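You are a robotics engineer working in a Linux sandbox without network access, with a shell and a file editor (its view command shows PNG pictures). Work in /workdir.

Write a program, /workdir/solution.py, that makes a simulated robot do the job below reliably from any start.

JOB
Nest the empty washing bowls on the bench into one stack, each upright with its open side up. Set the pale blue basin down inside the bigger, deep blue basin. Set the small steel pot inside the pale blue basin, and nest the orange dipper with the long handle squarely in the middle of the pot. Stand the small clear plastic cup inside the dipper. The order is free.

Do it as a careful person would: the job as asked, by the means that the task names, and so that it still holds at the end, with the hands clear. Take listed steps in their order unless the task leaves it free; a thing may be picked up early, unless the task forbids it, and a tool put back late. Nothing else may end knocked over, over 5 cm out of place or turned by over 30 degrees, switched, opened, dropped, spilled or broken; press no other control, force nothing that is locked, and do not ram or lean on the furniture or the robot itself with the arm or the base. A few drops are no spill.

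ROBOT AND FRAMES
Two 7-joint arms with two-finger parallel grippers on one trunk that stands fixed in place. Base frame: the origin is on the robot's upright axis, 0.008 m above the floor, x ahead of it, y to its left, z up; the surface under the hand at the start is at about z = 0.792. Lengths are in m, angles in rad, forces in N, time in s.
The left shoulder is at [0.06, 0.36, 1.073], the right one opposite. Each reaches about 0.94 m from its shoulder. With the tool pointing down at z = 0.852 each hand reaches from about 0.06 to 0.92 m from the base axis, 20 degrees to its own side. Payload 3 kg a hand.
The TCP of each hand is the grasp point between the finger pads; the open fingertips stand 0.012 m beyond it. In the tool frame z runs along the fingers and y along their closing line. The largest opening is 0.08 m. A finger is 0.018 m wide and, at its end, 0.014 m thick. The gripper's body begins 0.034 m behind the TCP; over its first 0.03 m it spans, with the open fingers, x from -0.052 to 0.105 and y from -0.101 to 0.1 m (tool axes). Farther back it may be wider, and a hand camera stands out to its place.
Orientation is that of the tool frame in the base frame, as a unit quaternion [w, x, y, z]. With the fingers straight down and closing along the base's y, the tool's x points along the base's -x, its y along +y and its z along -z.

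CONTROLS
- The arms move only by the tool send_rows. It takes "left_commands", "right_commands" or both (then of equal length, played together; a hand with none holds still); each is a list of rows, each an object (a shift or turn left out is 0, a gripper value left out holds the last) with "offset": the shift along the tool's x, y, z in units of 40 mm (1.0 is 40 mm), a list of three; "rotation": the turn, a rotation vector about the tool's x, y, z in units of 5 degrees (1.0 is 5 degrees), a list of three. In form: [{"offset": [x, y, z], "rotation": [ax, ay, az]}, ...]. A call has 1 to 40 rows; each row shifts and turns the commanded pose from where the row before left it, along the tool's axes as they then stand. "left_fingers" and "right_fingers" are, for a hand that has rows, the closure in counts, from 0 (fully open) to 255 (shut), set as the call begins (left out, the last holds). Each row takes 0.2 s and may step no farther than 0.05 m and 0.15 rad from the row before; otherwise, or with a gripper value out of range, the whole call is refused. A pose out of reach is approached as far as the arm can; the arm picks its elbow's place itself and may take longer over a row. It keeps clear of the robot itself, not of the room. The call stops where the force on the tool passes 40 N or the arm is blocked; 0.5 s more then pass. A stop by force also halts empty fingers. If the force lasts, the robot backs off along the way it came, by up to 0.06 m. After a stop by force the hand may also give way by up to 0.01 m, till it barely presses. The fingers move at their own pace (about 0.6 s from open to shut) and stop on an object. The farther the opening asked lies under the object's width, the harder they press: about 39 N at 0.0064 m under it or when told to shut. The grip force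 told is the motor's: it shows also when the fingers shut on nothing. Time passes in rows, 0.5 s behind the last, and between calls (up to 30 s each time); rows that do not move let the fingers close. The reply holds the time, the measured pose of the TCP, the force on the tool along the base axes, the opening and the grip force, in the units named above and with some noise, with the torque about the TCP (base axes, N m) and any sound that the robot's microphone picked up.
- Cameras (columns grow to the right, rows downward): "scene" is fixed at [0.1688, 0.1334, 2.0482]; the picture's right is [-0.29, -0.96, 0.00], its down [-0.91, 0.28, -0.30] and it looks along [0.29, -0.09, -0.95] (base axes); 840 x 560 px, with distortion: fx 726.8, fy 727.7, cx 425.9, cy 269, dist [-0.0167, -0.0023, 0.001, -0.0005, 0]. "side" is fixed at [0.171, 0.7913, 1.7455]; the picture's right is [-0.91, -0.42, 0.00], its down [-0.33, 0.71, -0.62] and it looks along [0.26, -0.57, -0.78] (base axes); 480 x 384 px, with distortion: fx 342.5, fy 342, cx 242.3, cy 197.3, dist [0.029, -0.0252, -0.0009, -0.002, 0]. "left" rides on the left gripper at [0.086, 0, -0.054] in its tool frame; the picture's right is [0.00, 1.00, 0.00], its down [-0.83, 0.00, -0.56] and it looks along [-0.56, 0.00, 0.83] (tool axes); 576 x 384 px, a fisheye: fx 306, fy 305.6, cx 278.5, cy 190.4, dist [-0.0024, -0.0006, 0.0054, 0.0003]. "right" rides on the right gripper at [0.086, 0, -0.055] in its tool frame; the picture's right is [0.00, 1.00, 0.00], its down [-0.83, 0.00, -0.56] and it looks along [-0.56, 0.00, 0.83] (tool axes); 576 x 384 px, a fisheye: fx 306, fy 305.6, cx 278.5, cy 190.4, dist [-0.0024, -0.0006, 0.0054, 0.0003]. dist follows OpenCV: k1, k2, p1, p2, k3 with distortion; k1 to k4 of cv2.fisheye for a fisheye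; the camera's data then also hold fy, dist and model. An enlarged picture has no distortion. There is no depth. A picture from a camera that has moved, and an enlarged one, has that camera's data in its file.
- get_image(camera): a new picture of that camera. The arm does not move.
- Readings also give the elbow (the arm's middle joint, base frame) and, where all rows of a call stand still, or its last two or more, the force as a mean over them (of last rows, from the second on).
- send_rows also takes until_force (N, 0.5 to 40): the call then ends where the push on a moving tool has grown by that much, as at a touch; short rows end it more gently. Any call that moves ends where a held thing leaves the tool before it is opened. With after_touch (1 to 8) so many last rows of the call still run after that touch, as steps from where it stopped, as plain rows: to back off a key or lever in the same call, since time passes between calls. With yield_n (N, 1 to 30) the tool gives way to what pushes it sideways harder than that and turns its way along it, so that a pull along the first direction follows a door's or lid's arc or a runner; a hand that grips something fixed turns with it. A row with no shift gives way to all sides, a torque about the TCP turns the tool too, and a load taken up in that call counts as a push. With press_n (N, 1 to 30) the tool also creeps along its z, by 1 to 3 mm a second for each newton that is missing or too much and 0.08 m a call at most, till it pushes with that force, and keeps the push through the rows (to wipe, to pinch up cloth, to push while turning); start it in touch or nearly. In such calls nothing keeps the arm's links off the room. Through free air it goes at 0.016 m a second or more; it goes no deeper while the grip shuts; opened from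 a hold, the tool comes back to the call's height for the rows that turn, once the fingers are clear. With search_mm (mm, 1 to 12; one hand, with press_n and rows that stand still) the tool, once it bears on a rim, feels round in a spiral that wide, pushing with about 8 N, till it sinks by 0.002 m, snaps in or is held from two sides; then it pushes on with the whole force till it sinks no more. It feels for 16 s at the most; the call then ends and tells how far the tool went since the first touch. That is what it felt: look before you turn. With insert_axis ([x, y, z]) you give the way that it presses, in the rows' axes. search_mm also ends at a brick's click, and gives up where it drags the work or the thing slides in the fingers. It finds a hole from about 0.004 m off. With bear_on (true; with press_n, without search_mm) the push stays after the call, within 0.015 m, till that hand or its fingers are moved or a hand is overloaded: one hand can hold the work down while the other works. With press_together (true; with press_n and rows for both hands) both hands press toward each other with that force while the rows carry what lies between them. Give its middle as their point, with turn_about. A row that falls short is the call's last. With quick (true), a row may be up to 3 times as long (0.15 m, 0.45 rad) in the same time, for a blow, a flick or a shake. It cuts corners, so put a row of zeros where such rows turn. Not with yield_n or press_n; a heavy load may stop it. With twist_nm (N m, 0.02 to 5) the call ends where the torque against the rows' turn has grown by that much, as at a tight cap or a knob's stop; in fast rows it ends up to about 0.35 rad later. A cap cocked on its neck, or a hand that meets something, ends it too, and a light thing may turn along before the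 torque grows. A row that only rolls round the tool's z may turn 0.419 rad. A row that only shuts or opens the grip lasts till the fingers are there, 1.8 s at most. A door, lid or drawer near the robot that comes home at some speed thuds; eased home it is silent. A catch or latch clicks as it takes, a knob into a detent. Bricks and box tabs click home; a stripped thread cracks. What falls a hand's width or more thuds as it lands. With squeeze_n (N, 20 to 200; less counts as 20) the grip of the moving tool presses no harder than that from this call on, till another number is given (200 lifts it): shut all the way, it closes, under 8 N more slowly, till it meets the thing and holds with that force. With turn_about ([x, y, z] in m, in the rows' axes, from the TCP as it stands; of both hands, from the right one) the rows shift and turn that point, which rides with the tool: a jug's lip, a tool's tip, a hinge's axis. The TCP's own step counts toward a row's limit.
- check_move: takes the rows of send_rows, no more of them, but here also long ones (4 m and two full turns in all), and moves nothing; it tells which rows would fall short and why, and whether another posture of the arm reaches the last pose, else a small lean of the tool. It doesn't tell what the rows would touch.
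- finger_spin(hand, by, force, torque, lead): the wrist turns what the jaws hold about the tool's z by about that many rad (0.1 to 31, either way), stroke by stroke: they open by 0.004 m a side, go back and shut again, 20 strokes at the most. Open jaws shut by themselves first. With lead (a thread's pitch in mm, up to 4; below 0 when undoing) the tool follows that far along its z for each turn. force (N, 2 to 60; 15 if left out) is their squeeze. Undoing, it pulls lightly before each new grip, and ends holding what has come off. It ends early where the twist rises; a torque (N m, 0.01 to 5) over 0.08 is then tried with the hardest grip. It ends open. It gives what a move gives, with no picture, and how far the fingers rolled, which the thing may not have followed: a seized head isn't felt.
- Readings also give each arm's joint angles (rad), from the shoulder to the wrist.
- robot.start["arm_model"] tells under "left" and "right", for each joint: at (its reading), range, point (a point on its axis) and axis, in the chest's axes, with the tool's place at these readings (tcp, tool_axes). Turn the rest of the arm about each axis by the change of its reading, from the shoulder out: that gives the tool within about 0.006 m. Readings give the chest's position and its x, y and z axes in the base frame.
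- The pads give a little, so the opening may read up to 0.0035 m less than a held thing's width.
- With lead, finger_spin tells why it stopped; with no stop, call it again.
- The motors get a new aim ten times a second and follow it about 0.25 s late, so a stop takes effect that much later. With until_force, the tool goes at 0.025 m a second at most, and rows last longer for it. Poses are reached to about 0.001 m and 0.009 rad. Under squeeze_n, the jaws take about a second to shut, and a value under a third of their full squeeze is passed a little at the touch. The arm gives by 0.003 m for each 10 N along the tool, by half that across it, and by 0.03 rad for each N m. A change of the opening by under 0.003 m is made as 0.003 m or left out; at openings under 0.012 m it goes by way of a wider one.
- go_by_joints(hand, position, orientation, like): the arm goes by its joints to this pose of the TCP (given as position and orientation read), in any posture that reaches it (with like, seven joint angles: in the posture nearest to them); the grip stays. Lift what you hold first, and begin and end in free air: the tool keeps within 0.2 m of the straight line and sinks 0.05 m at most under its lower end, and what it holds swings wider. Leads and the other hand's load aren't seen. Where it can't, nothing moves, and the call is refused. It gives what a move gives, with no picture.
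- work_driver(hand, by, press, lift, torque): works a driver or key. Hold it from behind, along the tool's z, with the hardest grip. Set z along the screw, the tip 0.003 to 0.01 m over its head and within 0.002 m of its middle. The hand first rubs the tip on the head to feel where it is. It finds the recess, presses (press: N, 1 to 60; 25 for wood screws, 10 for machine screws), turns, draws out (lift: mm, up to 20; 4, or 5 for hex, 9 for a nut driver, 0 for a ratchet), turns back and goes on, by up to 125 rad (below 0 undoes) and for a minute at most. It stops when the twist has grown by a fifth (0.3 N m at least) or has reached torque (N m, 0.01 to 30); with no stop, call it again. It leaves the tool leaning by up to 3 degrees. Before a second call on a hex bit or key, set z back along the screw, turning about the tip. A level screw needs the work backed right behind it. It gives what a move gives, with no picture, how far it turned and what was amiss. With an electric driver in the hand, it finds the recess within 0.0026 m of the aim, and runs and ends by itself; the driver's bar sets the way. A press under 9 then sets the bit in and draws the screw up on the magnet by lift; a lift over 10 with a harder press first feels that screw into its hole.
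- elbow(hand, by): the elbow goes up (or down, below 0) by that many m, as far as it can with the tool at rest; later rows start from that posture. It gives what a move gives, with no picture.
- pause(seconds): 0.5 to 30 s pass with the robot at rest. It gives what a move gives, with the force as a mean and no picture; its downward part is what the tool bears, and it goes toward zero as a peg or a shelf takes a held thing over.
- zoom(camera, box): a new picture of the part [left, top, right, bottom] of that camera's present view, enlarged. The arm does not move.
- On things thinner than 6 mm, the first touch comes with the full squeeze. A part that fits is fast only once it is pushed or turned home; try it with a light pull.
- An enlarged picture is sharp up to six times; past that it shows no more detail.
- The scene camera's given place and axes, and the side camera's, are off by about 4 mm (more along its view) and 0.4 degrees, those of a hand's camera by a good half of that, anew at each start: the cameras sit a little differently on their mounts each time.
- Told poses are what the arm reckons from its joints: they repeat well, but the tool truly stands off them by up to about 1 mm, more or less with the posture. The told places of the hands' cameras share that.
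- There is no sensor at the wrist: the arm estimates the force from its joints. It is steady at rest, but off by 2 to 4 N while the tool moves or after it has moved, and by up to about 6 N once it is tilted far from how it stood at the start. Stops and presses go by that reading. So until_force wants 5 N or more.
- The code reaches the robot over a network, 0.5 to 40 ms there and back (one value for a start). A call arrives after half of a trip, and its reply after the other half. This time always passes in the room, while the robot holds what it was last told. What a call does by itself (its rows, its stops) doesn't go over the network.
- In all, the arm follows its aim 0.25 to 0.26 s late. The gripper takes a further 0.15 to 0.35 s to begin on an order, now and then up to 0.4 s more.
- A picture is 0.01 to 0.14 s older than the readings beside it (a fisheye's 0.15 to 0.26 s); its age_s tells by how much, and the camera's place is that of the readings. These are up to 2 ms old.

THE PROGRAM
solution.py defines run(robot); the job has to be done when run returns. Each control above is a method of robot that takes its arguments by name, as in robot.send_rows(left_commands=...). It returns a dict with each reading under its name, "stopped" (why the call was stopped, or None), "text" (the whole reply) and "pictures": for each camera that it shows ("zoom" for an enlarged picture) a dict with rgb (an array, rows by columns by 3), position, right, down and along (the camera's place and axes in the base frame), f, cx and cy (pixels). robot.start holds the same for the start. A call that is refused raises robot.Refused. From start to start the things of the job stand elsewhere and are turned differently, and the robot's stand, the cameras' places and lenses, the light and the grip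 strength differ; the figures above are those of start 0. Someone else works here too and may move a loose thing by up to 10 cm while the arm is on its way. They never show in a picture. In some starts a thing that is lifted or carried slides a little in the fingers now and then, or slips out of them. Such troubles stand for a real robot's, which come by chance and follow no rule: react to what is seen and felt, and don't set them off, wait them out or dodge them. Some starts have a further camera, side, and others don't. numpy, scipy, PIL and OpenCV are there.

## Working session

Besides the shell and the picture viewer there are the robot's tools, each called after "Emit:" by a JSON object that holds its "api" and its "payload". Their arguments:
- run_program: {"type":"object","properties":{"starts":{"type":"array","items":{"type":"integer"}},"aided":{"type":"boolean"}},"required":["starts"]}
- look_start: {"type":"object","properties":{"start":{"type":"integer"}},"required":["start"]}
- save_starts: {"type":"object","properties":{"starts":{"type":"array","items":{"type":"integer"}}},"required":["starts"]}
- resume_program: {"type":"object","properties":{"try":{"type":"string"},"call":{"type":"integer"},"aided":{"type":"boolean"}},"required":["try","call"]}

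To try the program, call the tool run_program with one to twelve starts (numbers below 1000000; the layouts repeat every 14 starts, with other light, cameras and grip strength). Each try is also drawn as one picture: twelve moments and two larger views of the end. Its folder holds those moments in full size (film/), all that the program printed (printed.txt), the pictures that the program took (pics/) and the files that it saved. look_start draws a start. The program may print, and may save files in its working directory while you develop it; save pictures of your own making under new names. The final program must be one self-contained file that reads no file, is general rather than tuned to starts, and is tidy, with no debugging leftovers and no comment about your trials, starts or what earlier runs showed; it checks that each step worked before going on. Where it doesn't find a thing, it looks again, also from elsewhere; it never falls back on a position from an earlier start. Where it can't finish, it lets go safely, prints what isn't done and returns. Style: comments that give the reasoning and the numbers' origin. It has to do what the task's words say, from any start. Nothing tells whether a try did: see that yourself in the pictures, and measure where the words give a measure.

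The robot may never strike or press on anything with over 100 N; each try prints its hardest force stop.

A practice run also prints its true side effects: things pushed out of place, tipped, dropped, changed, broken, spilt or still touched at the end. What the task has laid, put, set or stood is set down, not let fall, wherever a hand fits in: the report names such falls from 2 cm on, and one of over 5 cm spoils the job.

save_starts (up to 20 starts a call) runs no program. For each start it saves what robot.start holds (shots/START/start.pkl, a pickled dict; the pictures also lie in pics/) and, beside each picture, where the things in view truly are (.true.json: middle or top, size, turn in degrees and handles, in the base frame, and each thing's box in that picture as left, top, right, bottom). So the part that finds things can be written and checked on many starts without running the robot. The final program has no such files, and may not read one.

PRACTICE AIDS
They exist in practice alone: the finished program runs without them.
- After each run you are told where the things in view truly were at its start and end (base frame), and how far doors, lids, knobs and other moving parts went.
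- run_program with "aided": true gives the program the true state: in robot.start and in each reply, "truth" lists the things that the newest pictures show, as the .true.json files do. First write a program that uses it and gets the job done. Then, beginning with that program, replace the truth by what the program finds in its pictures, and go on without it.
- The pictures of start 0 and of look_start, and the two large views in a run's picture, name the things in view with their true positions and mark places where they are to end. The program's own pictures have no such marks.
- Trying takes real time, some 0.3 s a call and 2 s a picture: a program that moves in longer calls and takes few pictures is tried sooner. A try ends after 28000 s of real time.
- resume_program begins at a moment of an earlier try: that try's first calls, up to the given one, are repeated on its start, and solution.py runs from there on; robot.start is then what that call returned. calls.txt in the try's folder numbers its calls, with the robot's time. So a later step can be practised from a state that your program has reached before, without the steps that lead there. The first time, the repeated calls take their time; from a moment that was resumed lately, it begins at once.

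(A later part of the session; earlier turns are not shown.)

```bash
cd /workdir && cat dev/src/03*.py
```

```text
# ---------------------------------------------------------------------------------------------
# Seeing
# ---------------------------------------------------------------------------------------------

def block(xs, ys, zs):
    return np.array(list(itertools.product(xs, ys, zs)))


def finger_blocks(opening):
    """The fingers' corners in the tool frame. From 14 mm at the end they thicken to 26 mm."""
    wedge, base = (block((-0.01, 0.01), (0, 0.026), zs)
                   for zs in ((-0.022, 0.012), (-0.034, -0.022)))
    wedge[(wedge[:, 1] > 0) & (wedge[:, 2] > 0), 1] = 0.014
    return [(part + (0, opening / 2, 0)) * (1, side, 1)
            for part in (wedge, base) for side in (-1, 1)]


def climb(merit, size, blurs):
    """Maximise merit(trials, blur) over vectors whose parts are expected within about +-1.

    A cloud of trials moves to its best fifth and takes on that fifth's form, which copes with
    narrow valleys such as that between distance and size.
    """
    random = np.random.default_rng(0)
    mean, cloud = np.zeros(size), np.eye(size)
    for blur in np.repeat(blurs, 7):
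        trials = random.multivariate_normal(mean, cloud, 150)
        # The slight pull toward zero settles what the pictures leave open.
        merits = merit(trials, blur) - 0.002 * (trials ** 2).sum(1)
        best = trials[np.argsort(-merits)[:30]] - mean
        cloud = 0.3 * cloud + 0.7 * best.T @ best / len(best) + 1e-6 * np.eye(size)
        mean = mean + best.mean(0)
    return mean


FAR = 9  # m; the sight where no bowl is in the way


class View:
    """One picture of a hand camera, prepared for matching outlines."""

    def __init__(self, picture, tool, opening, mount_error=(0, 0, 0)):
        self.picture, self.tool, self.opening = picture, tool, opening
        self.eye = picture["position"] + tool[:3, :3] @ mount_error
        self.axes = np.array([picture["right"], picture["down"], picture["along"]], float)
        rgb = cv2.GaussianBlur(picture["rgb"].astype(np.float32), (0, 0), 1.0)
        self.size = rgb.shape[:2]
        self.blueness = (rgb[..., 2] - rgb[..., 0]) / (rgb[..., 2] + rgb[..., 0] + 8)
        self.grey = np.ptp(rgb, axis=-1) < 0.35 * (rgb.max(-1) + 8)  # colour casts come to 0.2
        self.edges = self._edges(rgb)
        self.rays = self._rays()
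        self.open_view = self._open_view()
        self._fields = {}

    def _bend(self, angle):
        """The fisheye's radius in focal lengths for a ray this far off its axis."""
        return angle * np.polyval([*self.picture["dist"][::-1], 1], angle * angle).astype(angle.dtype)

    def project(self, points):
        """Column and row of points that are given in the camera's axes."""
        x, y, z = np.moveaxis(points.astype(np.float32), -1, 0)
        off_axis = np.hypot(x, y) + 1e-9
        gain = self._bend(np.arctan2(off_axis, z)) / off_axis
        data = self.picture
        return (np.float32(data["cx"]) + np.float32(data["f"]) * gain * x,
                np.float32(data["cy"]) + np.float32(data["fy"]) * gain * y)

    def pixels(self, points):
        return self.project((points - self.eye) @ self.axes.T)

    def _rays(self):
        rows, columns = np.indices(self.size)
        x = (columns - self.picture["cx"]) / self.picture["f"]
        y = (rows - self.picture["cy"]) / self.picture["fy"]
        radius = np.hypot(x, y) + 1e-9
        angles = np.linspace(0, 1.5, 100)
        angle = np.interp(radius, self._bend(angles), angles)
        gain = np.sin(angle) / radius
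        return (np.stack([x * gain, y * gain, np.cos(angle)], -1) @ self.axes).astype(np.float32)

    @staticmethod
    def _edges(rgb):
        """Thin edges as (cos, sin) of twice their normal's angle, so texture cancels out.

        The weight saturates a little above the grain: the clear cup's faint edges then count
        nearly as much as the basins' strong ones.
        """
        gx, gy = (cv2.Scharr(rgb, cv2.CV_32F, *order) / 32 for order in ((1, 0), (0, 1)))
        xx, yy, xy = (gx * gx).mean(-1), (gy * gy).mean(-1), (gx * gy).mean(-1)
        energy = xx + yy
        normal = np.arctan2(2 * xy, xx - yy) / 2
        rows, columns = np.indices(energy.shape, np.float32)

        def beside(step):
            return cv2.remap(energy, columns + step * np.cos(normal), rows + step * np.sin(normal),
                             cv2.INTER_LINEAR, borderMode=cv2.BORDER_REPLICATE)

        crest = (energy >= beside(1)) & (energy > beside(-1))
        # A soft shadow is as steep four pixels to either side; a real edge is not.
        shading = np.minimum(beside(4), beside(-4))
        grain = max(4 * np.percentile(energy, 30), 1.0)
        weight = crest / (energy + 2 * shading + grain)
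        return np.stack([(xx - yy) * weight, 2 * xy * weight], -1).astype(np.float32)

    def field(self, blur):
        """The edges spread over about blur pixels; a clean edge keeps the value 1 on its crest."""
        if blur not in self._fields:
            spread = cv2.GaussianBlur(self.edges, (0, 0), blur) * (blur * np.sqrt(2 * np.pi))
            self._fields[blur] = spread.astype(np.float32)
        return self._fields[blur]

    def agreement(self, points, tangents, blur):
        """Pixels of model points (camera axes), and how well an edge runs along each (up to 1)."""
        u, v = self.project(points)
        du, dv = np.subtract(self.project(points + 0.001 * tangents), (u, v))
        field = cv2.remap(self.field(blur), u, v, cv2.INTER_LINEAR)
        along = ((field[..., 0] * (dv * dv - du * du) - field[..., 1] * 2 * du * dv)
                 / (du * du + dv * dv + 1e-9))
        return u, v, np.tanh(1.5 * along)

    def _open_view(self):
        """False where the camera's own hand fills the picture."""
        mask = np.ones(self.size, np.uint8)
        for corners in finger_blocks(self.opening):
            pixels = np.stack(self.pixels(apply(self.tool, corners)), -1)
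            cv2.fillConvexPoly(mask, cv2.convexHull(pixels.round().astype(np.int32)), 0)
        return cv2.erode(mask, np.ones((9, 9), np.uint8)) > 0

    def sight(self, others):
        """How far each pixel can see before the hand or one of the other bowls is in the way."""
        reach = np.where(self.open_view, FAR, 0).astype(np.float32)
        for bowl in others:
            rays = self.rays @ bowl.pose[:3, :3].astype(np.float32)
            eye = bowl.local(self.eye[None])[0].astype(np.float32)
            if not bowl.shape.clear:
                reach = np.minimum(reach, np.float32(bowl.scale) * first_hit(bowl.shape, eye, rays))
            if bowl.shape.handle:  # taken as a string of beads
                root, tip, radius = bowl.shape.handle
                for bead in np.float32(np.linspace(root, tip, 20) - eye):
                    ahead = rays @ bead
                    hit = (ahead > 0) & (bead @ bead - ahead ** 2 < radius ** 2)
                    reach = np.where(hit, np.minimum(reach, ahead), reach)
        # Widened a little, so that a bowl in front does not lend its edges to one behind.
        return cv2.erode(reach, np.ones((5, 5), np.uint8))


def mount_error(views):
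    """How far a hand camera sits from its told place (tool axes), going by the finger pads.

    The told place is some 2 to 4 mm off, which would be half of the room left in the stack.
    """
    # Four crisp edges of a black rubber pad, with y counted from its gripping face.
    corners = np.array([(0.0088, 0.001, 0.0095), (0.0088, 0.0088, 0.0095),
                        (0.0088, 0.0088, -0.0055), (-0.0088, 0.0088, -0.0055),
                        (-0.0088, 0.001, -0.0055)])
    pad = np.linspace(corners[:-1], corners[1:], 8, axis=1)[:, 1:-1].reshape(-1, 3)
    along = np.repeat(unit(np.diff(corners, axis=0)), 6, axis=0)

    def merit(trials, blur):
        total = 0
        for view in views:
            points, tangents = (np.concatenate([half, half * (1, -1, 1)])
                                for half in (pad + (0, view.opening / 2, 0), along))
            points = apply(view.tool, points - 0.004 * trials[:, None]) - view.eye
            tangents = tangents @ view.tool[:3, :3].T
            total += view.agreement(points @ view.axes.T, tangents @ view.axes.T, blur)[2].mean(1)
        return total / len(views)

    return 0.004 * climb(merit, 3, (6, 3, 1.5))


# Edges are spread over ever fewer pixels as a fit closes in. A coarse start draws a fit in from
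# farther off, but may hand it over to a neighbouring edge.
FINE, COARSE = (3, 1.5), (10, 5, 2.5, 1.5)


class Matcher:
    """Rates poses of one bowl by how well its outline lies on the edges of some views."""

    def __init__(self, shape, views, others, doubt=0.25):
        """So that a few lucky points don't outweigh a whole outline, every pose is charged with
        some points that don't match; doubt gives their number in rings."""
        self.shape, self.doubt = shape, doubt
        self.views = [(view, view.sight(others)) for view in views]

    def rate(self, poses, scales, blur, count=48):
        """Mean agreement (0 to 1) of the outline's visible points, for each pose."""
        scales = np.broadcast_to(scales, len(poses))
        agreement, seen = np.zeros((2, len(poses)))
        for view, sight in self.views:
            away = poses[:, :3, 3] - view.eye
            eyes = -np.einsum("nij,ni->nj", poses[:, :3, :3], away) / scales[:, None]
            points, tangents, visible = outline(self.shape, eyes, count)
            to_camera = (view.axes @ poses[:, :3, :3] * scales[:, None, None]).astype(np.float32)
            to_camera = np.swapaxes(to_camera, 1, 2)
            points = points @ to_camera + (away @ view.axes.T)[:, None].astype(np.float32)
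            u, v, along = view.agreement(points, tangents @ to_camera, blur)
            # Outside the picture the sight reads 0, so such points don't count either.
            visible &= (np.linalg.norm(points, axis=-1)
                        < cv2.remap(sight, u, v, cv2.INTER_NEAREST) + 0.012)
            agreement += (along * visible).sum(1)
            seen += visible.sum(1)
        return agreement / (seen + self.doubt * count)

    def has_colour(self, poses):
        """For each pose: whether half of some spots on the wall show the bowl's colour.

        Clear plastic shows what is behind it, which is the grey bench or another bowl.
        """
        z = (0.5 if self.shape.clear else 0.8) * self.shape.height
        spots = apply(poses, ring(self.shape.radius_at(z) - 0.005, z, 6))
        right, seen = np.zeros((2, len(poses)))
        for view, sight in self.views:
            u, v = (np.round(value).astype(int) for value in view.pixels(spots))
            inside = (u >= 0) & (u < view.size[1]) & (v >= 0) & (v < view.size[0])
            pixels = v * inside, u * inside
            visible = inside & (length(spots - view.eye) < sight[pixels] + 0.012)
            if self.shape.clear:
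                fits = view.grey[pixels] | (sight[pixels] < FAR)
            else:
                low, high = self.shape.blueness
                fits = (low < view.blueness[pixels]) & (view.blueness[pixels] < high)
            right += (visible & fits).sum(1)
            seen += visible.sum(1)
        return (right > 0) & (2 * right >= seen)

    def refine(self, bowl, spread, blurs, frame=None):
        """Climb from a guess to the best matching pose near it.

        spread holds the expected errors: x, y, z, turns about x, y, z and relative size. They
        count in the bowl's own frame unless another one is given.
        """
        frame = bowl.pose if frame is None else frame

        def varied(steps):
            errors = (steps * spread).T
            return (frame @ shift(*errors[:3]) @ turn(*errors[3:6]) @ inverse(frame) @ bowl.pose,
                    bowl.scale * (1 + errors[6]))

        best = climb(lambda steps, blur: self.rate(*varied(steps), blur), 7, blurs)
        poses, scales = varied(best[None])
        return Bowl(self.shape, poses[0], scales[0], self.rate(poses, scales, 2)[0])

    def search(self, poses, scale, spread, tries):
        """Refine the best few of many guesses; gives the best result."""
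        poses = poses[self.has_colour(poses)]
        if not len(poses):
            return Bowl(self.shape, np.eye(4))
        merit = np.concatenate([self.rate(poses[i:i + 2000], scale, 4, 16)
                                for i in range(0, len(poses), 2000)])
        results = []
        for _ in range(tries):
            best = poses[np.argmax(merit)]
            bowl = self.refine(Bowl(self.shape, best, scale), spread, FINE)
            results.append(bowl if self.has_colour(bowl.pose[None])[0] else replace(bowl, match=0))
            # The next try starts 2 cm away or turned by some 30 degrees at least.
            merit[(np.linalg.norm(poses[:, :3, 3] - best[:3, 3], axis=1) < 0.02)
                  & (np.linalg.norm(poses[:, :3, :3] - best[:3, :3], axis=(1, 2)) < 0.7)] = -1
        return max(results, key=lambda bowl: bowl.match)


# A bowl in full sight matches 0.55 to 0.8, a half hidden one or a chance fit about 0.4.
WEAK, FAIR, GOOD, CLEAR = 0.30, 0.42, 0.55, 0.63
FREE_SPREAD = np.array([0.006, 0.006, 0.005, 0.1, 0.1, 0.1, 0])


def is_upright(bowl):
    return bowl.pose[2, 2] > np.cos(5 * DEG)  # two views tell a tilt to about 2 degrees


def standing_spread(shape, z, size=0.0):
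    return np.array([0.006, 0.006, z, 0, 0, 0.06 if shape.handle else 0, size])


class Scene:
    """What is known of the bench and the bowls."""

    def __init__(self):
        self.bench = 0.80  # a guess from the robot's description; the first views measure it
        self.bowls = {}
        self.first_seen = {}
        self.last_seen = {}  # of lost bowls; kept until a grip proves that they are found

    def others(self, shape):
        return [bowl for bowl in self.bowls.values() if bowl.shape is not shape]

    def lose(self, shape):
        if shape in self.bowls:
            self.last_seen.setdefault(shape, self.bowls.pop(shape))

    def accept(self, bowl):
        self.bowls[bowl.shape] = bowl
        if bowl.shape not in self.first_seen:
            self.first_seen[bowl.shape] = bowl
            self.bench = np.median([seen.place[2] for seen in self.first_seen.values()])

    def support(self, shape, x, y):
        """The height on which a bowl stands at (x, y): the bench and the floors beneath it."""
        floors = [np.hypot(x - bowl.place[0], y - bowl.place[1]) < bowl.scale * bowl.shape.foot
                  for bowl in self.bowls.values() if bowl.shape.rim > shape.rim]
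        return self.bench + FLOOR * np.sum(floors, axis=0)

    def _search_standing(self, matcher, low, high):
        """The best fit of a bowl that stands anywhere between two corners."""
        shape, known = matcher.shape, self.first_seen.get(matcher.shape)
        x, y = np.mgrid[low[0]:high[0]:0.008, low[1]:high[1]:0.008].reshape(2, -1)
        poses = shift(x, y, self.support(shape, x, y))
        if shape.handle:
            poses = poses[matcher.has_colour(poses), None] @ turn(z=np.arange(0, 360, 6) * DEG)
        spread = standing_spread(shape, 0.003) if known else standing_spread(shape, 0.008, 0.03)
        return matcher.search(poses.reshape(-1, 4, 4), known.scale if known else 1.0, spread, 3)

    def _landings(self, bowl, scatter, on_others, count=100000):
        """Random poses in which a bowl may have come to rest, on the bench or on other bowls."""
        random = np.random.default_rng(0)
        middle = bowl.scale * bowl.shape.height / 2
        skin = bowl.skin(24)
        # On level ground it lies on a face of its hull; against a wall it may lean any way.
        downs = unit(random.normal(size=(count, 3)))
        lying = slice(count // 3 if on_others else count)
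        faces = ConvexHull(skin - middle * UP).equations
        downs[lying] = faces[np.argmax(downs[lying] @ faces[:, :3].T / -faces[:, 3], 1), :3]
        poses = (shift(*random.normal(bowl.middle[:2], scatter, (count, 2)).T)
                 @ turn(z=random.uniform(0, 2 * np.pi, count))
                 @ turn(y=np.arccos(np.clip(-downs[:, 2], -1, 1))) @ turn(z=-heading(downs))
                 @ shift(z=-middle))
        points = apply(poses, skin)
        lifts = self.bench - points[..., 2].min(1)
        if not on_others:
            return shift(z=lifts) @ poses
        raised = lifts
        for other in self.others(bowl.shape):
            raised = np.maximum(raised, (other.height_under(points) - points[..., 2]).max(1))
        return (shift(z=raised) @ poses)[raised > lifts]

    def find(self, shape, views):
        """Search the bench within reach for a standing bowl; gives whether it is found."""
        matcher = Matcher(shape, views, self.others(shape))
        bowl = self._search_standing(matcher, (0.2, -0.95), (0.95, 0.95))
        if bowl.match > GOOD:
            self.accept(bowl)
        elif bowl.match and shape not in self.first_seen:
            self.last_seen[shape] = bowl  # worth a closer look
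        return bowl.match > GOOD

    def search_fallen(self, shape, views):
        """The best fit among all poses, in ever wider circles round where a bowl was last seen."""
        last, matcher = self.last_seen[shape], Matcher(shape, views, self.others(shape), 1.5)
        best = replace(last, match=0.0)
        for scatter in (0.04, 0.09, 0.2):
            for on_others in (False, True):
                bowl = matcher.search(self._landings(last, scatter, on_others), last.scale,
                                      FREE_SPREAD, 6)
                best = bowl if bowl.match > best.match else best
            if best.match > GOOD:
                break
        return self._fit(matcher, best, FINE)

    @staticmethod
    def _fit(matcher, guess, blurs):
        """The best pose near a guess. To count as tilted, a bowl must fit clearly better so."""
        def upright(bowl):
            bowl = replace(bowl, pose=shift(*bowl.place) @ turn(z=heading(bowl.pose[:3, 0])))
            return matcher.refine(bowl, standing_spread(bowl.shape, 0.003), blurs)

        if is_upright(guess) and guess.match:  # it has been seen standing
            return upright(guess)
        free = matcher.refine(guess, FREE_SPREAD, blurs)
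        if not is_upright(guess):
            return upright(free) if is_upright(free) else free
        standing = upright(guess)
        return standing if is_upright(free) or free.match < standing.match + 0.02 else free

    def shows(self, shape, view):
        """Whether one view by itself bears out where a bowl is thought to be."""
        bowl, matcher = self.bowls[shape], Matcher(shape, [view], self.others(shape))
        return matcher.rate(bowl.pose[None], bowl.scale, 3)[0] > WEAK

    def track(self, shape, views):
        """Measure a resting bowl again; gives whether the views showed it."""
        before = self.bowls[shape]

        def has_moved(bowl):
            return length(level(bowl.marks - before.marks)).max() > 0.012

        matcher, needed = Matcher(shape, views, self.others(shape)), FAIR
        fits = [self._fit(matcher, before, blurs) for blurs in (FINE, COARSE)]
        if max(fit.match for fit in fits) < CLEAR:  # someone may have moved it, by up to 0.1 m
            fits.append(self._search_standing(matcher, before.place - 0.12, before.place + 0.12))
            if not has_moved(fits[-1]):  # chance would hardly have led the search back here
                needed = WEAK
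        # That a bowl has moved is the less likely reading, so it takes clearly better evidence.
        bowl = max(fits, key=lambda fit: fit.match - 0.08 * has_moved(fit))
        if bowl.match < (GOOD if has_moved(bowl) else needed):
            return False
        # A worse sight than the last tells that the bowl is still there, but no more than that.
        if has_moved(bowl) or bowl.match > min(CLEAR, before.match - 0.1):
            self.bowls[shape] = bowl
        return True
```

```bash
cd /workdir && cat dev/src/04*.py dev/src/05*.py
```

```text
# ---------------------------------------------------------------------------------------------
# Moving
# ---------------------------------------------------------------------------------------------

# Lengths of a 0.2 s row. Even a blind hit at the near pace stays far under 100 N.
FREE_PACE, NEAR_PACE, TOUCH_PACE = 0.035, 0.014, 0.004
TOUCH = 6  # N; the arm's estimate of the force wanders by up to 4 N while it moves
WIDE_OPEN = 0.08


class Setback(Exception):
    """A step did not go as planned, so the state of the work has to be looked at again."""


class Arm:
    """One arm with its gripper and its camera."""

    def __init__(self, robot, side):
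        self.robot, self.side = robot, side
        start = robot.start
        self.shoulder = np.add(start["chest position"],
                               np.dot(start["arm_model"][side]["point"][0], start["chest axes"]))
        self.outward = np.sign(self.shoulder[1])
        self.mount_error = np.zeros(3)
        self._read(start)

    def _read(self, reply):
        w, x, y, z = reply[self.side + "_orientation"]
        self.pose = (shift(*reply[self.side + "_position"])
                     @ turn(*Rotation.from_quat([x, y, z, w]).as_rotvec()))
        self.opening = reply[self.side + "_opening"]
        self.grip_force = reply[self.side + "_grasp_force"]

    def _to_shoulder(self, poses):
        return apply(inverse(poses), self.shoulder[None])[..., 0, :]

    def _twist(self, poses):
        """The last joint's angle from mid-range; the hand is mounted 45 degrees off it."""
        return wrap(heading(self._to_shoulder(poses)) + self.outward * 45 * DEG)

    def wrist(self, poses):
        """By the arm's model it lies 0.207 m behind the TCP and 0.088 m toward the shoulder."""
        offsets = 0.088 * unit(level(self._to_shoulder(poses))) - 0.207 * UP
        return apply(poses, offsets[..., None, :])[..., 0, :]

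    def strain(self, poses):
        """A cost that is about 0 for easy poses and infinite for those out of reach.

        The straight arm spans 0.72 m to the wrist, and the last joint turns 164 degrees either way.
        """
        span, twist = length(self.wrist(poses) - self.shoulder), self._twist(poses)
        cost = (np.maximum(np.abs(span - 0.5) - 0.12, 0) / 0.06) ** 2 + (twist / (130 * DEG)) ** 4
        return np.where((span < 0.712) & (np.abs(twist) < 150 * DEG), cost, np.inf)

    def line(self, start, end, pace=FREE_PACE, turn_pace=0.14):
        """Poses along a straight line; the hand turns the way round that its last joint allows."""
        whole = end[:3, :3] @ start[:3, :3].T
        yaw = np.arctan2(whole[1, 0] - whole[0, 1], whole[0, 0] + whole[1, 1])
        if abs(yaw) > 20 * DEG:
            before, after = (self._twist(pose) + heading(pose[:3, 3] - self.shoulder)
                             for pose in (start, end))
            yaw = after - before + wrap(yaw - (after - before))
        lean = turn_between(turn(z=yaw) @ start, end)
        count = 1 + int(max(length((end - start)[:3, 3]) / pace,
                            (abs(yaw) + length(lean)) / turn_pace))
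        shares = np.arange(1, count + 1) / count
        poses = turn(z=yaw * shares) @ start @ turn(*np.outer(lean, shares))
        poses[:, :3, 3] = start[:3, 3] + np.outer(shares, (end - start)[:3, 3])
        return list(poses)

    def _rows(self, waypoints, pace, turn_pace):
        poses = [self.pose]
        for waypoint in waypoints:
            poses += self.line(poses[-1], waypoint, pace, turn_pace)
        return [{"offset": ((inverse(a) @ b)[:3, 3] / 0.04).tolist(),
                 "rotation": (turn_between(a, b) / (5 * DEG)).tolist()}
                for a, b in zip(poses, poses[1:])]

    def _send(self, rows, **options):
        """Play rows, 40 to a call; gives the reason if the robot stopped them."""
        for first in range(0, len(rows), 40):
            reply = self.robot.send_rows(**{self.side + "_commands": rows[first:first + 40]},
                                         **options)
            self._read(reply)
            if reply["stopped"]:
                return reply["stopped"]
        return None

    def reaches(self, *waypoints):
        rows = self._rows(waypoints, 0.3, 1.0)
        try:
            reply = self.robot.check_move(**{self.side + "_commands": rows})
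        except self.robot.Refused:
            return False
        return "fall short" not in reply["text"]

    def move(self, *waypoints, pace=FREE_PACE):
        stopped = self._send(self._rows(waypoints, pace, min(0.14, 10 * pace)))
        if stopped or length((self.pose - waypoints[-1])[:3, 3]) > 0.012:
            raise Setback(f"the {self.side} hand did not arrive: {stopped or 'it fell short'}")

    def feel(self, pose):
        """Move slowly; gives whether a touch ended the move. Only a real one is felt twice."""
        for _ in range(2):
            stopped = self._send(self._rows([pose], TOUCH_PACE, 0.04), until_force=TOUCH)
            if not stopped:
                return False
            if "as was asked" not in stopped:
                raise Setback(f"the {self.side} hand was stopped: {stopped}")
        return True

    def settle(self, like):
        """Keep the tool where it is, but take up the posture nearest to these joint angles."""
        x, y, z, w = Rotation.from_matrix(self.pose[:3, :3]).as_quat().tolist()
        self._read(self.robot.go_by_joints(hand=self.side, position=self.pose[:3, 3].tolist(),
                                           orientation=[w, x, y, z], like=like))

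    def holds_something(self):
        """For shut jaws: empty they read 0, on the thinnest wall nearly 3 mm.

        Jaws that press with under 5 N are still closing, so they are given a second more.
        """
        if self.grip_force < 5:
            self._send([{}] * 3)
        return self.opening > 0.001 and self.grip_force >= 5

    def set_jaws(self, opening, squeeze=200):
        # Four still rows and the call's last 0.5 s cover the gripper's delay and its stroke.
        # A stop by force halts the fingers, too, so then the order is given once more.
        fingers = {self.side + "_fingers": round(255 * (1 - opening / WIDE_OPEN))}
        if all(self._send([{}] * 4, squeeze_n=squeeze, **fingers) for _ in range(2)):
            raise Setback(f"the {self.side} jaws were stopped")

    def release(self, opening):
        """Open to the given width, but by 3 mm a side at least."""
        self.set_jaws(min(max(opening, self.opening + 0.006), WIDE_OPEN))

    def look(self):
        # A picture is up to 0.26 s old; after the pause it shows the hand at rest.
        self._read(self.robot.pause(seconds=0.5))
        picture = self.robot.get_image(camera=self.side)["pictures"][self.side]
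        return View(picture, self.pose, self.opening, self.mount_error)


# ---------------------------------------------------------------------------------------------
# Planning
# ---------------------------------------------------------------------------------------------

@dataclass(frozen=True)
class Handling:
    """How a bowl is taken and set into the one beneath it."""
    depth: float  # of the grip under the rim
    gap: float  # opening of the jaws on the bench
    stack_gap: float  # and in the stack, where the bowl beneath leaves no room for more
    squeeze: float  # N; 200 is the full grip, 20 the lightest
    offsets: tuple  # how far it may end from the middle of the bowl beneath, least and most
    tip: float = 0.0  # it is lowered with the pinched side raised, to make room for the hand
    aside: float = 0.0  # and this far off the middle, away from the hand


# The dipper's handle reaches 0.02 m farther than the pale basin's wall allows at its height, so
# the dipper can stand squarely in the pot only if the pot stands off the basin's middle.
POT_OFFSET = 0.027

HANDLING = {
    PALE: Handling(0.016, 0.044, 0.044, 200, (0, 0.045), tip=15.5 * DEG, aside=-0.013),
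    POT: Handling(0.026, 0.030, 0.030, 200, (0.019, 0.050), tip=6 * DEG),
    DIPPER: Handling(0.015, 0.030, 0.026, 200, (0, 0.008)),
    CUP: Handling(0.004, WIDE_OPEN, 0.066, 20, (0, 0.028)),
}

# The hand does not fit between the two basins' walls. So once the pale basin rests on its far
# foot edge, the hand rolls inward round the rim as it lowers the near side: (tip, aside, roll).
LOWERING = ((8 * DEG, 0.0, 24 * DEG), (5 * DEG, 0.004, 35 * DEG), (3 * DEG, 0.006, 43 * DEG),
            (1 * DEG, 0.008, 53 * DEG))

TRAVEL = 0.28  # over the bench: above every rim and bottle, with the wrist under the wall shelf
HOVER = shift(z=-0.05)  # back from a grip, where the fingertips are some 2 cm clear of the rim
SLACK = 0.004  # a grip may end this much short, where the gripper's body meets the rim
YAWS = turn(z=np.arange(0, 360, 15) * DEG)
NEST, STAND, LAY = "nest", "stand", "lay"

HAND_BLOCKS = [block((-0.022, 0.022), (-0.101, 0.101), (-0.100, -0.034)),  # the body's ends
               block((-0.032, 0.032), (-0.070, 0.070), (-0.125, -0.034)),  # its middle
               block((-0.052, 0.105), (-0.022, 0.022), (-0.085, -0.034)),  # the camera's mount
               block((-0.050, 0.050), (-0.050, 0.050), (-0.290, -0.100))]  # the wrist


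def hand_points(opening):
    """Points every 5 mm along the hand's edges, which join corners that differ in one index bit."""
    edges = [(corners[i], corners[i | bit]) for corners in finger_blocks(opening) + HAND_BLOCKS
             for i in range(8) for bit in (1, 2, 4) if not i & bit]
    return np.concatenate([np.linspace(a, b, 2 + int(length(b - a) / 0.005)) for a, b in edges])


def room(poses, points, bowls, bench=-np.inf):
    """For each pose of some points: their least distance to the bowls and the bench."""
    # Many of the planner's choices share a pose, since the bowls are round.
    distinct, index = np.unique(poses.reshape(-1, 16).round(5) + 0.0, axis=0, return_inverse=True)
    least = []
    for first in range(0, len(distinct), 100):
        placed = apply(distinct[first:first + 100].reshape(-1, 4, 4), points)
        gaps = [placed[..., 2] - bench] + [bowl.distance(placed) for bowl in bowls]
        least.append(np.min(gaps, axis=(0, 2)))
    return np.concatenate(least)[index].reshape(poses.shape[:-2])


def tightness(gaps):
    """A cost for passing things closely; under 3 mm the cameras' error could mean a touch."""
    return np.where(gaps > 0.003, (np.maximum(0.02 - gaps, 0) / 0.008) ** 2, np.inf)


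def cheapest(costs):
    """Indices of a few finite costs to try in turn: the best ones, then ever less alike ones."""
    order = np.argsort(costs, axis=None)[:np.isfinite(costs).sum()]
    return [np.unravel_index(order[rank], costs.shape)
            for rank in 2 ** np.arange(12) - 1 if rank < len(order)]


@dataclass(frozen=True, eq=False)
class Grips:
    """Ways to take a bowl, as tool poses in its frame."""
    picks: np.ndarray  # while the jaws shut
    holds: np.ndarray  # once it hangs in them
    costs: np.ndarray


def combinations_of(*degrees):
    return (np.ravel(values) * DEG for values in np.meshgrid(*degrees))


def on_wall(bowl, around, z):
    """Frames on a bowl's wall, with x pointing out of it and z up along it."""
    return (turn(z=around) @ shift(bowl.scale * bowl.shape.radius_at(z), 0, bowl.scale * z)
            @ turn(y=np.arctan(bowl.shape.slope)))


def pinches(bowl):
    """Grips on the wall, with one finger inside and one outside.

    Pitching the hand about its closing line lengthens the reach or gets at a fallen bowl. Rolling
    it inward gets it past a neighbour; the bowl then swings into line as it is lifted.
    """
    around, side, pitch, roll = combinations_of(range(0, 360, 15), (-90, 90), range(-45, 46, 15),
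                                                (0, 12, 24))
    wall = on_wall(bowl, around, bowl.shape.height - HANDLING[bowl.shape].depth)
    jaws = turn(z=side) @ DOWN @ turn(y=pitch)
    return Grips(wall @ turn(y=-roll) @ jaws, wall @ jaws, (np.abs(pitch) + 2 * roll) / (8 * DEG))


def clasps(bowl):
    """Grips on the outside of the cup, which is the one bowl that fits between the jaws.

    They go across whichever end is nearer to the hand. Where a neighbour leaves no room for that,
    a lying cup can also be taken from its floor to its rim.
    """
    around, pitch = combinations_of(range(0, 360, 15), range(-180, 180, 10))
    half = bowl.scale * bowl.shape.height / 2
    z = half + (half - HANDLING[bowl.shape].depth) * np.clip(2 * np.cos(pitch), -1, 1)
    across = (turn(z=around) @ shift(z=z - 0.004 * np.sin(2 * np.abs(pitch))) @ DOWN @ turn(y=pitch)
              @ shift(z=-0.004 * np.abs(np.sin(pitch))))
    around, side = combinations_of(range(0, 360, 15), (-90, 90))
    along = on_wall(bowl, around, half) @ shift(-0.008) @ turn(y=-90 * DEG) @ turn(z=side)
    grips = np.concatenate([across, along])
    return Grips(grips, grips, np.append(np.abs(pitch) / (8 * DEG), np.full(len(along), 25)))


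def tipped(bowl, holds, tip, aside, roll=0.0):
    """Tool poses, in the frame of the bowl's goal, that hold it tipped onto its far foot edge."""
    tcp = np.moveaxis(holds[..., :3, 3], -1, 0)
    toward_hand = turn(z=heading(holds[..., :3, 3]))
    foot = bowl.scale * bowl.shape.foot
    tipping = toward_hand @ shift(-aside - foot) @ turn(y=-tip) @ shift(foot) @ inverse(toward_hand)
    rolling = shift(*tcp) @ toward_hand @ turn(y=-roll) @ inverse(toward_hand) @ shift(*-tcp)
    return tipping @ rolling @ holds


class Planner:
    """Rates grips and places by how much room they leave and how easily an arm gets there.

    A bowl's aim is to NEST in the stack or, for a change of grip, to STAND or LAY on the bench.
    """

    def __init__(self, scene, arms):
        self.scene, self.arms = scene, arms

    def high(self, poses):
        return at_height(poses, self.scene.bench + TRAVEL)

    def nearest_arm(self, place):
        return min(self.arms, key=lambda arm: length(arm.shoulder - place))

    def goals(self, bowl, aim):
        """Poses for a bowl to end in, which differ only in how it is turned."""
        if aim == NEST:
            return self._stack_goals(bowl.shape)
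        turns = YAWS if aim == STAND else (YAWS[:, None] @ turn(y=90 * DEG) @ YAWS)
        poses = turns.reshape(-1, 4, 4) @ shift(z=-bowl.shape.height / 2)
        x, y, _ = self._free_spot(bowl)
        return shift(x, y, self.scene.bench - apply(poses, bowl.skin())[..., 2].min(1)) @ poses

    def _stack_goals(self, shape):
        bowls, turns = self.scene.bowls, YAWS
        place = bowls[beneath(shape)].place
        if shape is POT:
            # The handle will point toward the arm that brings the dipper: the shortest reach.
            shoulder = self.nearest_arm(bowls.get(DIPPER, bowls[POT]).place).shoulder
            place = place + POT_OFFSET * unit(level(place - shoulder))
        if shape is DIPPER:  # the handle points across the pale basin's middle
            turns = turn(z=heading(bowls[PALE].place - place) + np.array([0, -10, 10]) * DEG)
        x, y, _ = place
        return shift(x, y, self.scene.support(shape, x, y)) @ turns

    def _free_spot(self, bowl):
        """A spot between those that the bowls have left, since no other things stand there."""
        scene = self.scene
        left = [scene.first_seen[shape].place for shape in (PALE, POT, DIPPER)
                if shape in scene.first_seen]
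        spots = np.array([a + share * (b - a) for share in (0.5, 0.25, 0.75, 0.0, 1.0)
                          for a, b in zip(left, np.roll(left, -1, 0))])
        gaps = room(at_height(shift(*spots.T), scene.bench), bowl.skin(), scene.others(bowl.shape))
        return spots[np.argmax(np.minimum(gaps, 0.12))]  # the first with room for the hand

    def tools(self, bowl, holds, aim):
        """The tool's poses at the goals, for each goal and each of the holds."""
        how = HANDLING[bowl.shape]
        if aim == NEST:
            holds = tipped(bowl, holds, how.tip, how.aside)
        return self.goals(bowl, aim)[:, None] @ holds

    def _effort(self, arm, poses):
        """The cost of getting an arm down to the poses.

        Its wrist is some 0.14 m thick, and with the hand leaning by more than 55 degrees the
        forearm comes down among the things on the bench.
        """
        gaps = self.scene.bowls[BIG].distance(arm.wrist(poses)) - 0.07
        cost = arm.strain(poses) + arm.strain(self.high(poses)) + tightness(gaps)
        return np.where(-poses[..., 2, 2] > np.cos(55 * DEG), cost, np.inf)

    def _pick_costs(self, bowl, picks):
        scene, hand = self.scene, hand_points(HANDLING[bowl.shape].gap)
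        way_in = np.array([picks, picks @ shift(z=-0.02), picks @ HOVER])
        way_down = shift(z=np.array([[0.04], [0.08]])) @ way_in[-1]
        gaps = room(np.concatenate([way_in, way_down]), hand, scene.others(bowl.shape), scene.bench)
        fits = room(way_in @ shift(z=-SLACK), hand, [bowl]).min(0) > 0.002
        return np.where(fits, tightness(gaps.min(0)), np.inf)

    def _put_costs(self, bowl, holds, aim, starts, arms, leeway=0.0):
        """The tool's poses at the goals, and for each arm the cost of going there from starts."""
        scene, how = self.scene, HANDLING[bowl.shape]
        puts = self.tools(bowl, holds, aim)
        # In the stack the fingers need no margin for the last 5 mm of their opening stroke.
        hand = hand_points(how.stack_gap - 0.01 if aim == NEST else how.gap)
        costs = (tightness(room(puts, hand, scene.others(bowl.shape), scene.bench) + leeway)
                 + 0.2 * np.linalg.norm((puts - starts)[..., :3, :3], axis=(-2, -1)))
        stages = [puts]
        if aim == NEST and bowl.shape is PALE:
            stages.append(self.goals(bowl, aim)[:, None] @ tipped(bowl, holds, *LOWERING[-1]))
        return puts, np.array([costs + self._effort(arm, np.array(stages)).max(0) for arm in arms])

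    def ways_to_pick(self, bowl, grips, aims):
        """Yields arm, hold and the tool's poses for picking and putting, the easiest first."""
        costs = grips.costs + self._pick_costs(bowl, bowl.pose @ grips.picks)
        usable = np.isfinite(costs)
        if not usable.any():
            return
        picks, holds = bowl.pose @ grips.picks[usable], grips.holds[usable]
        costs = np.array([costs[usable] + self._effort(arm, picks) for arm in self.arms])
        for aim in aims:
            puts, put_costs = self._put_costs(bowl, holds, aim, picks, self.arms)
            for arm, goal, grip in cheapest(costs[:, None] + put_costs):
                yield self.arms[arm], holds[grip], picks[grip], puts[goal, grip]

    def ways_to_put(self, arm, bowl, hold, aims):
        """Yields aim, index of the goal and the tool's pose for a held bowl, the easiest first."""
        for aim in aims:
            # A hold is never quite as planned, and the end of the way goes by touch anyway.
            puts, costs = self._put_costs(bowl, hold[None], aim, arm.pose, [arm], leeway=0.004)
            for _, goal, _ in cheapest(costs):
                yield aim, goal, puts[goal, 0]
```

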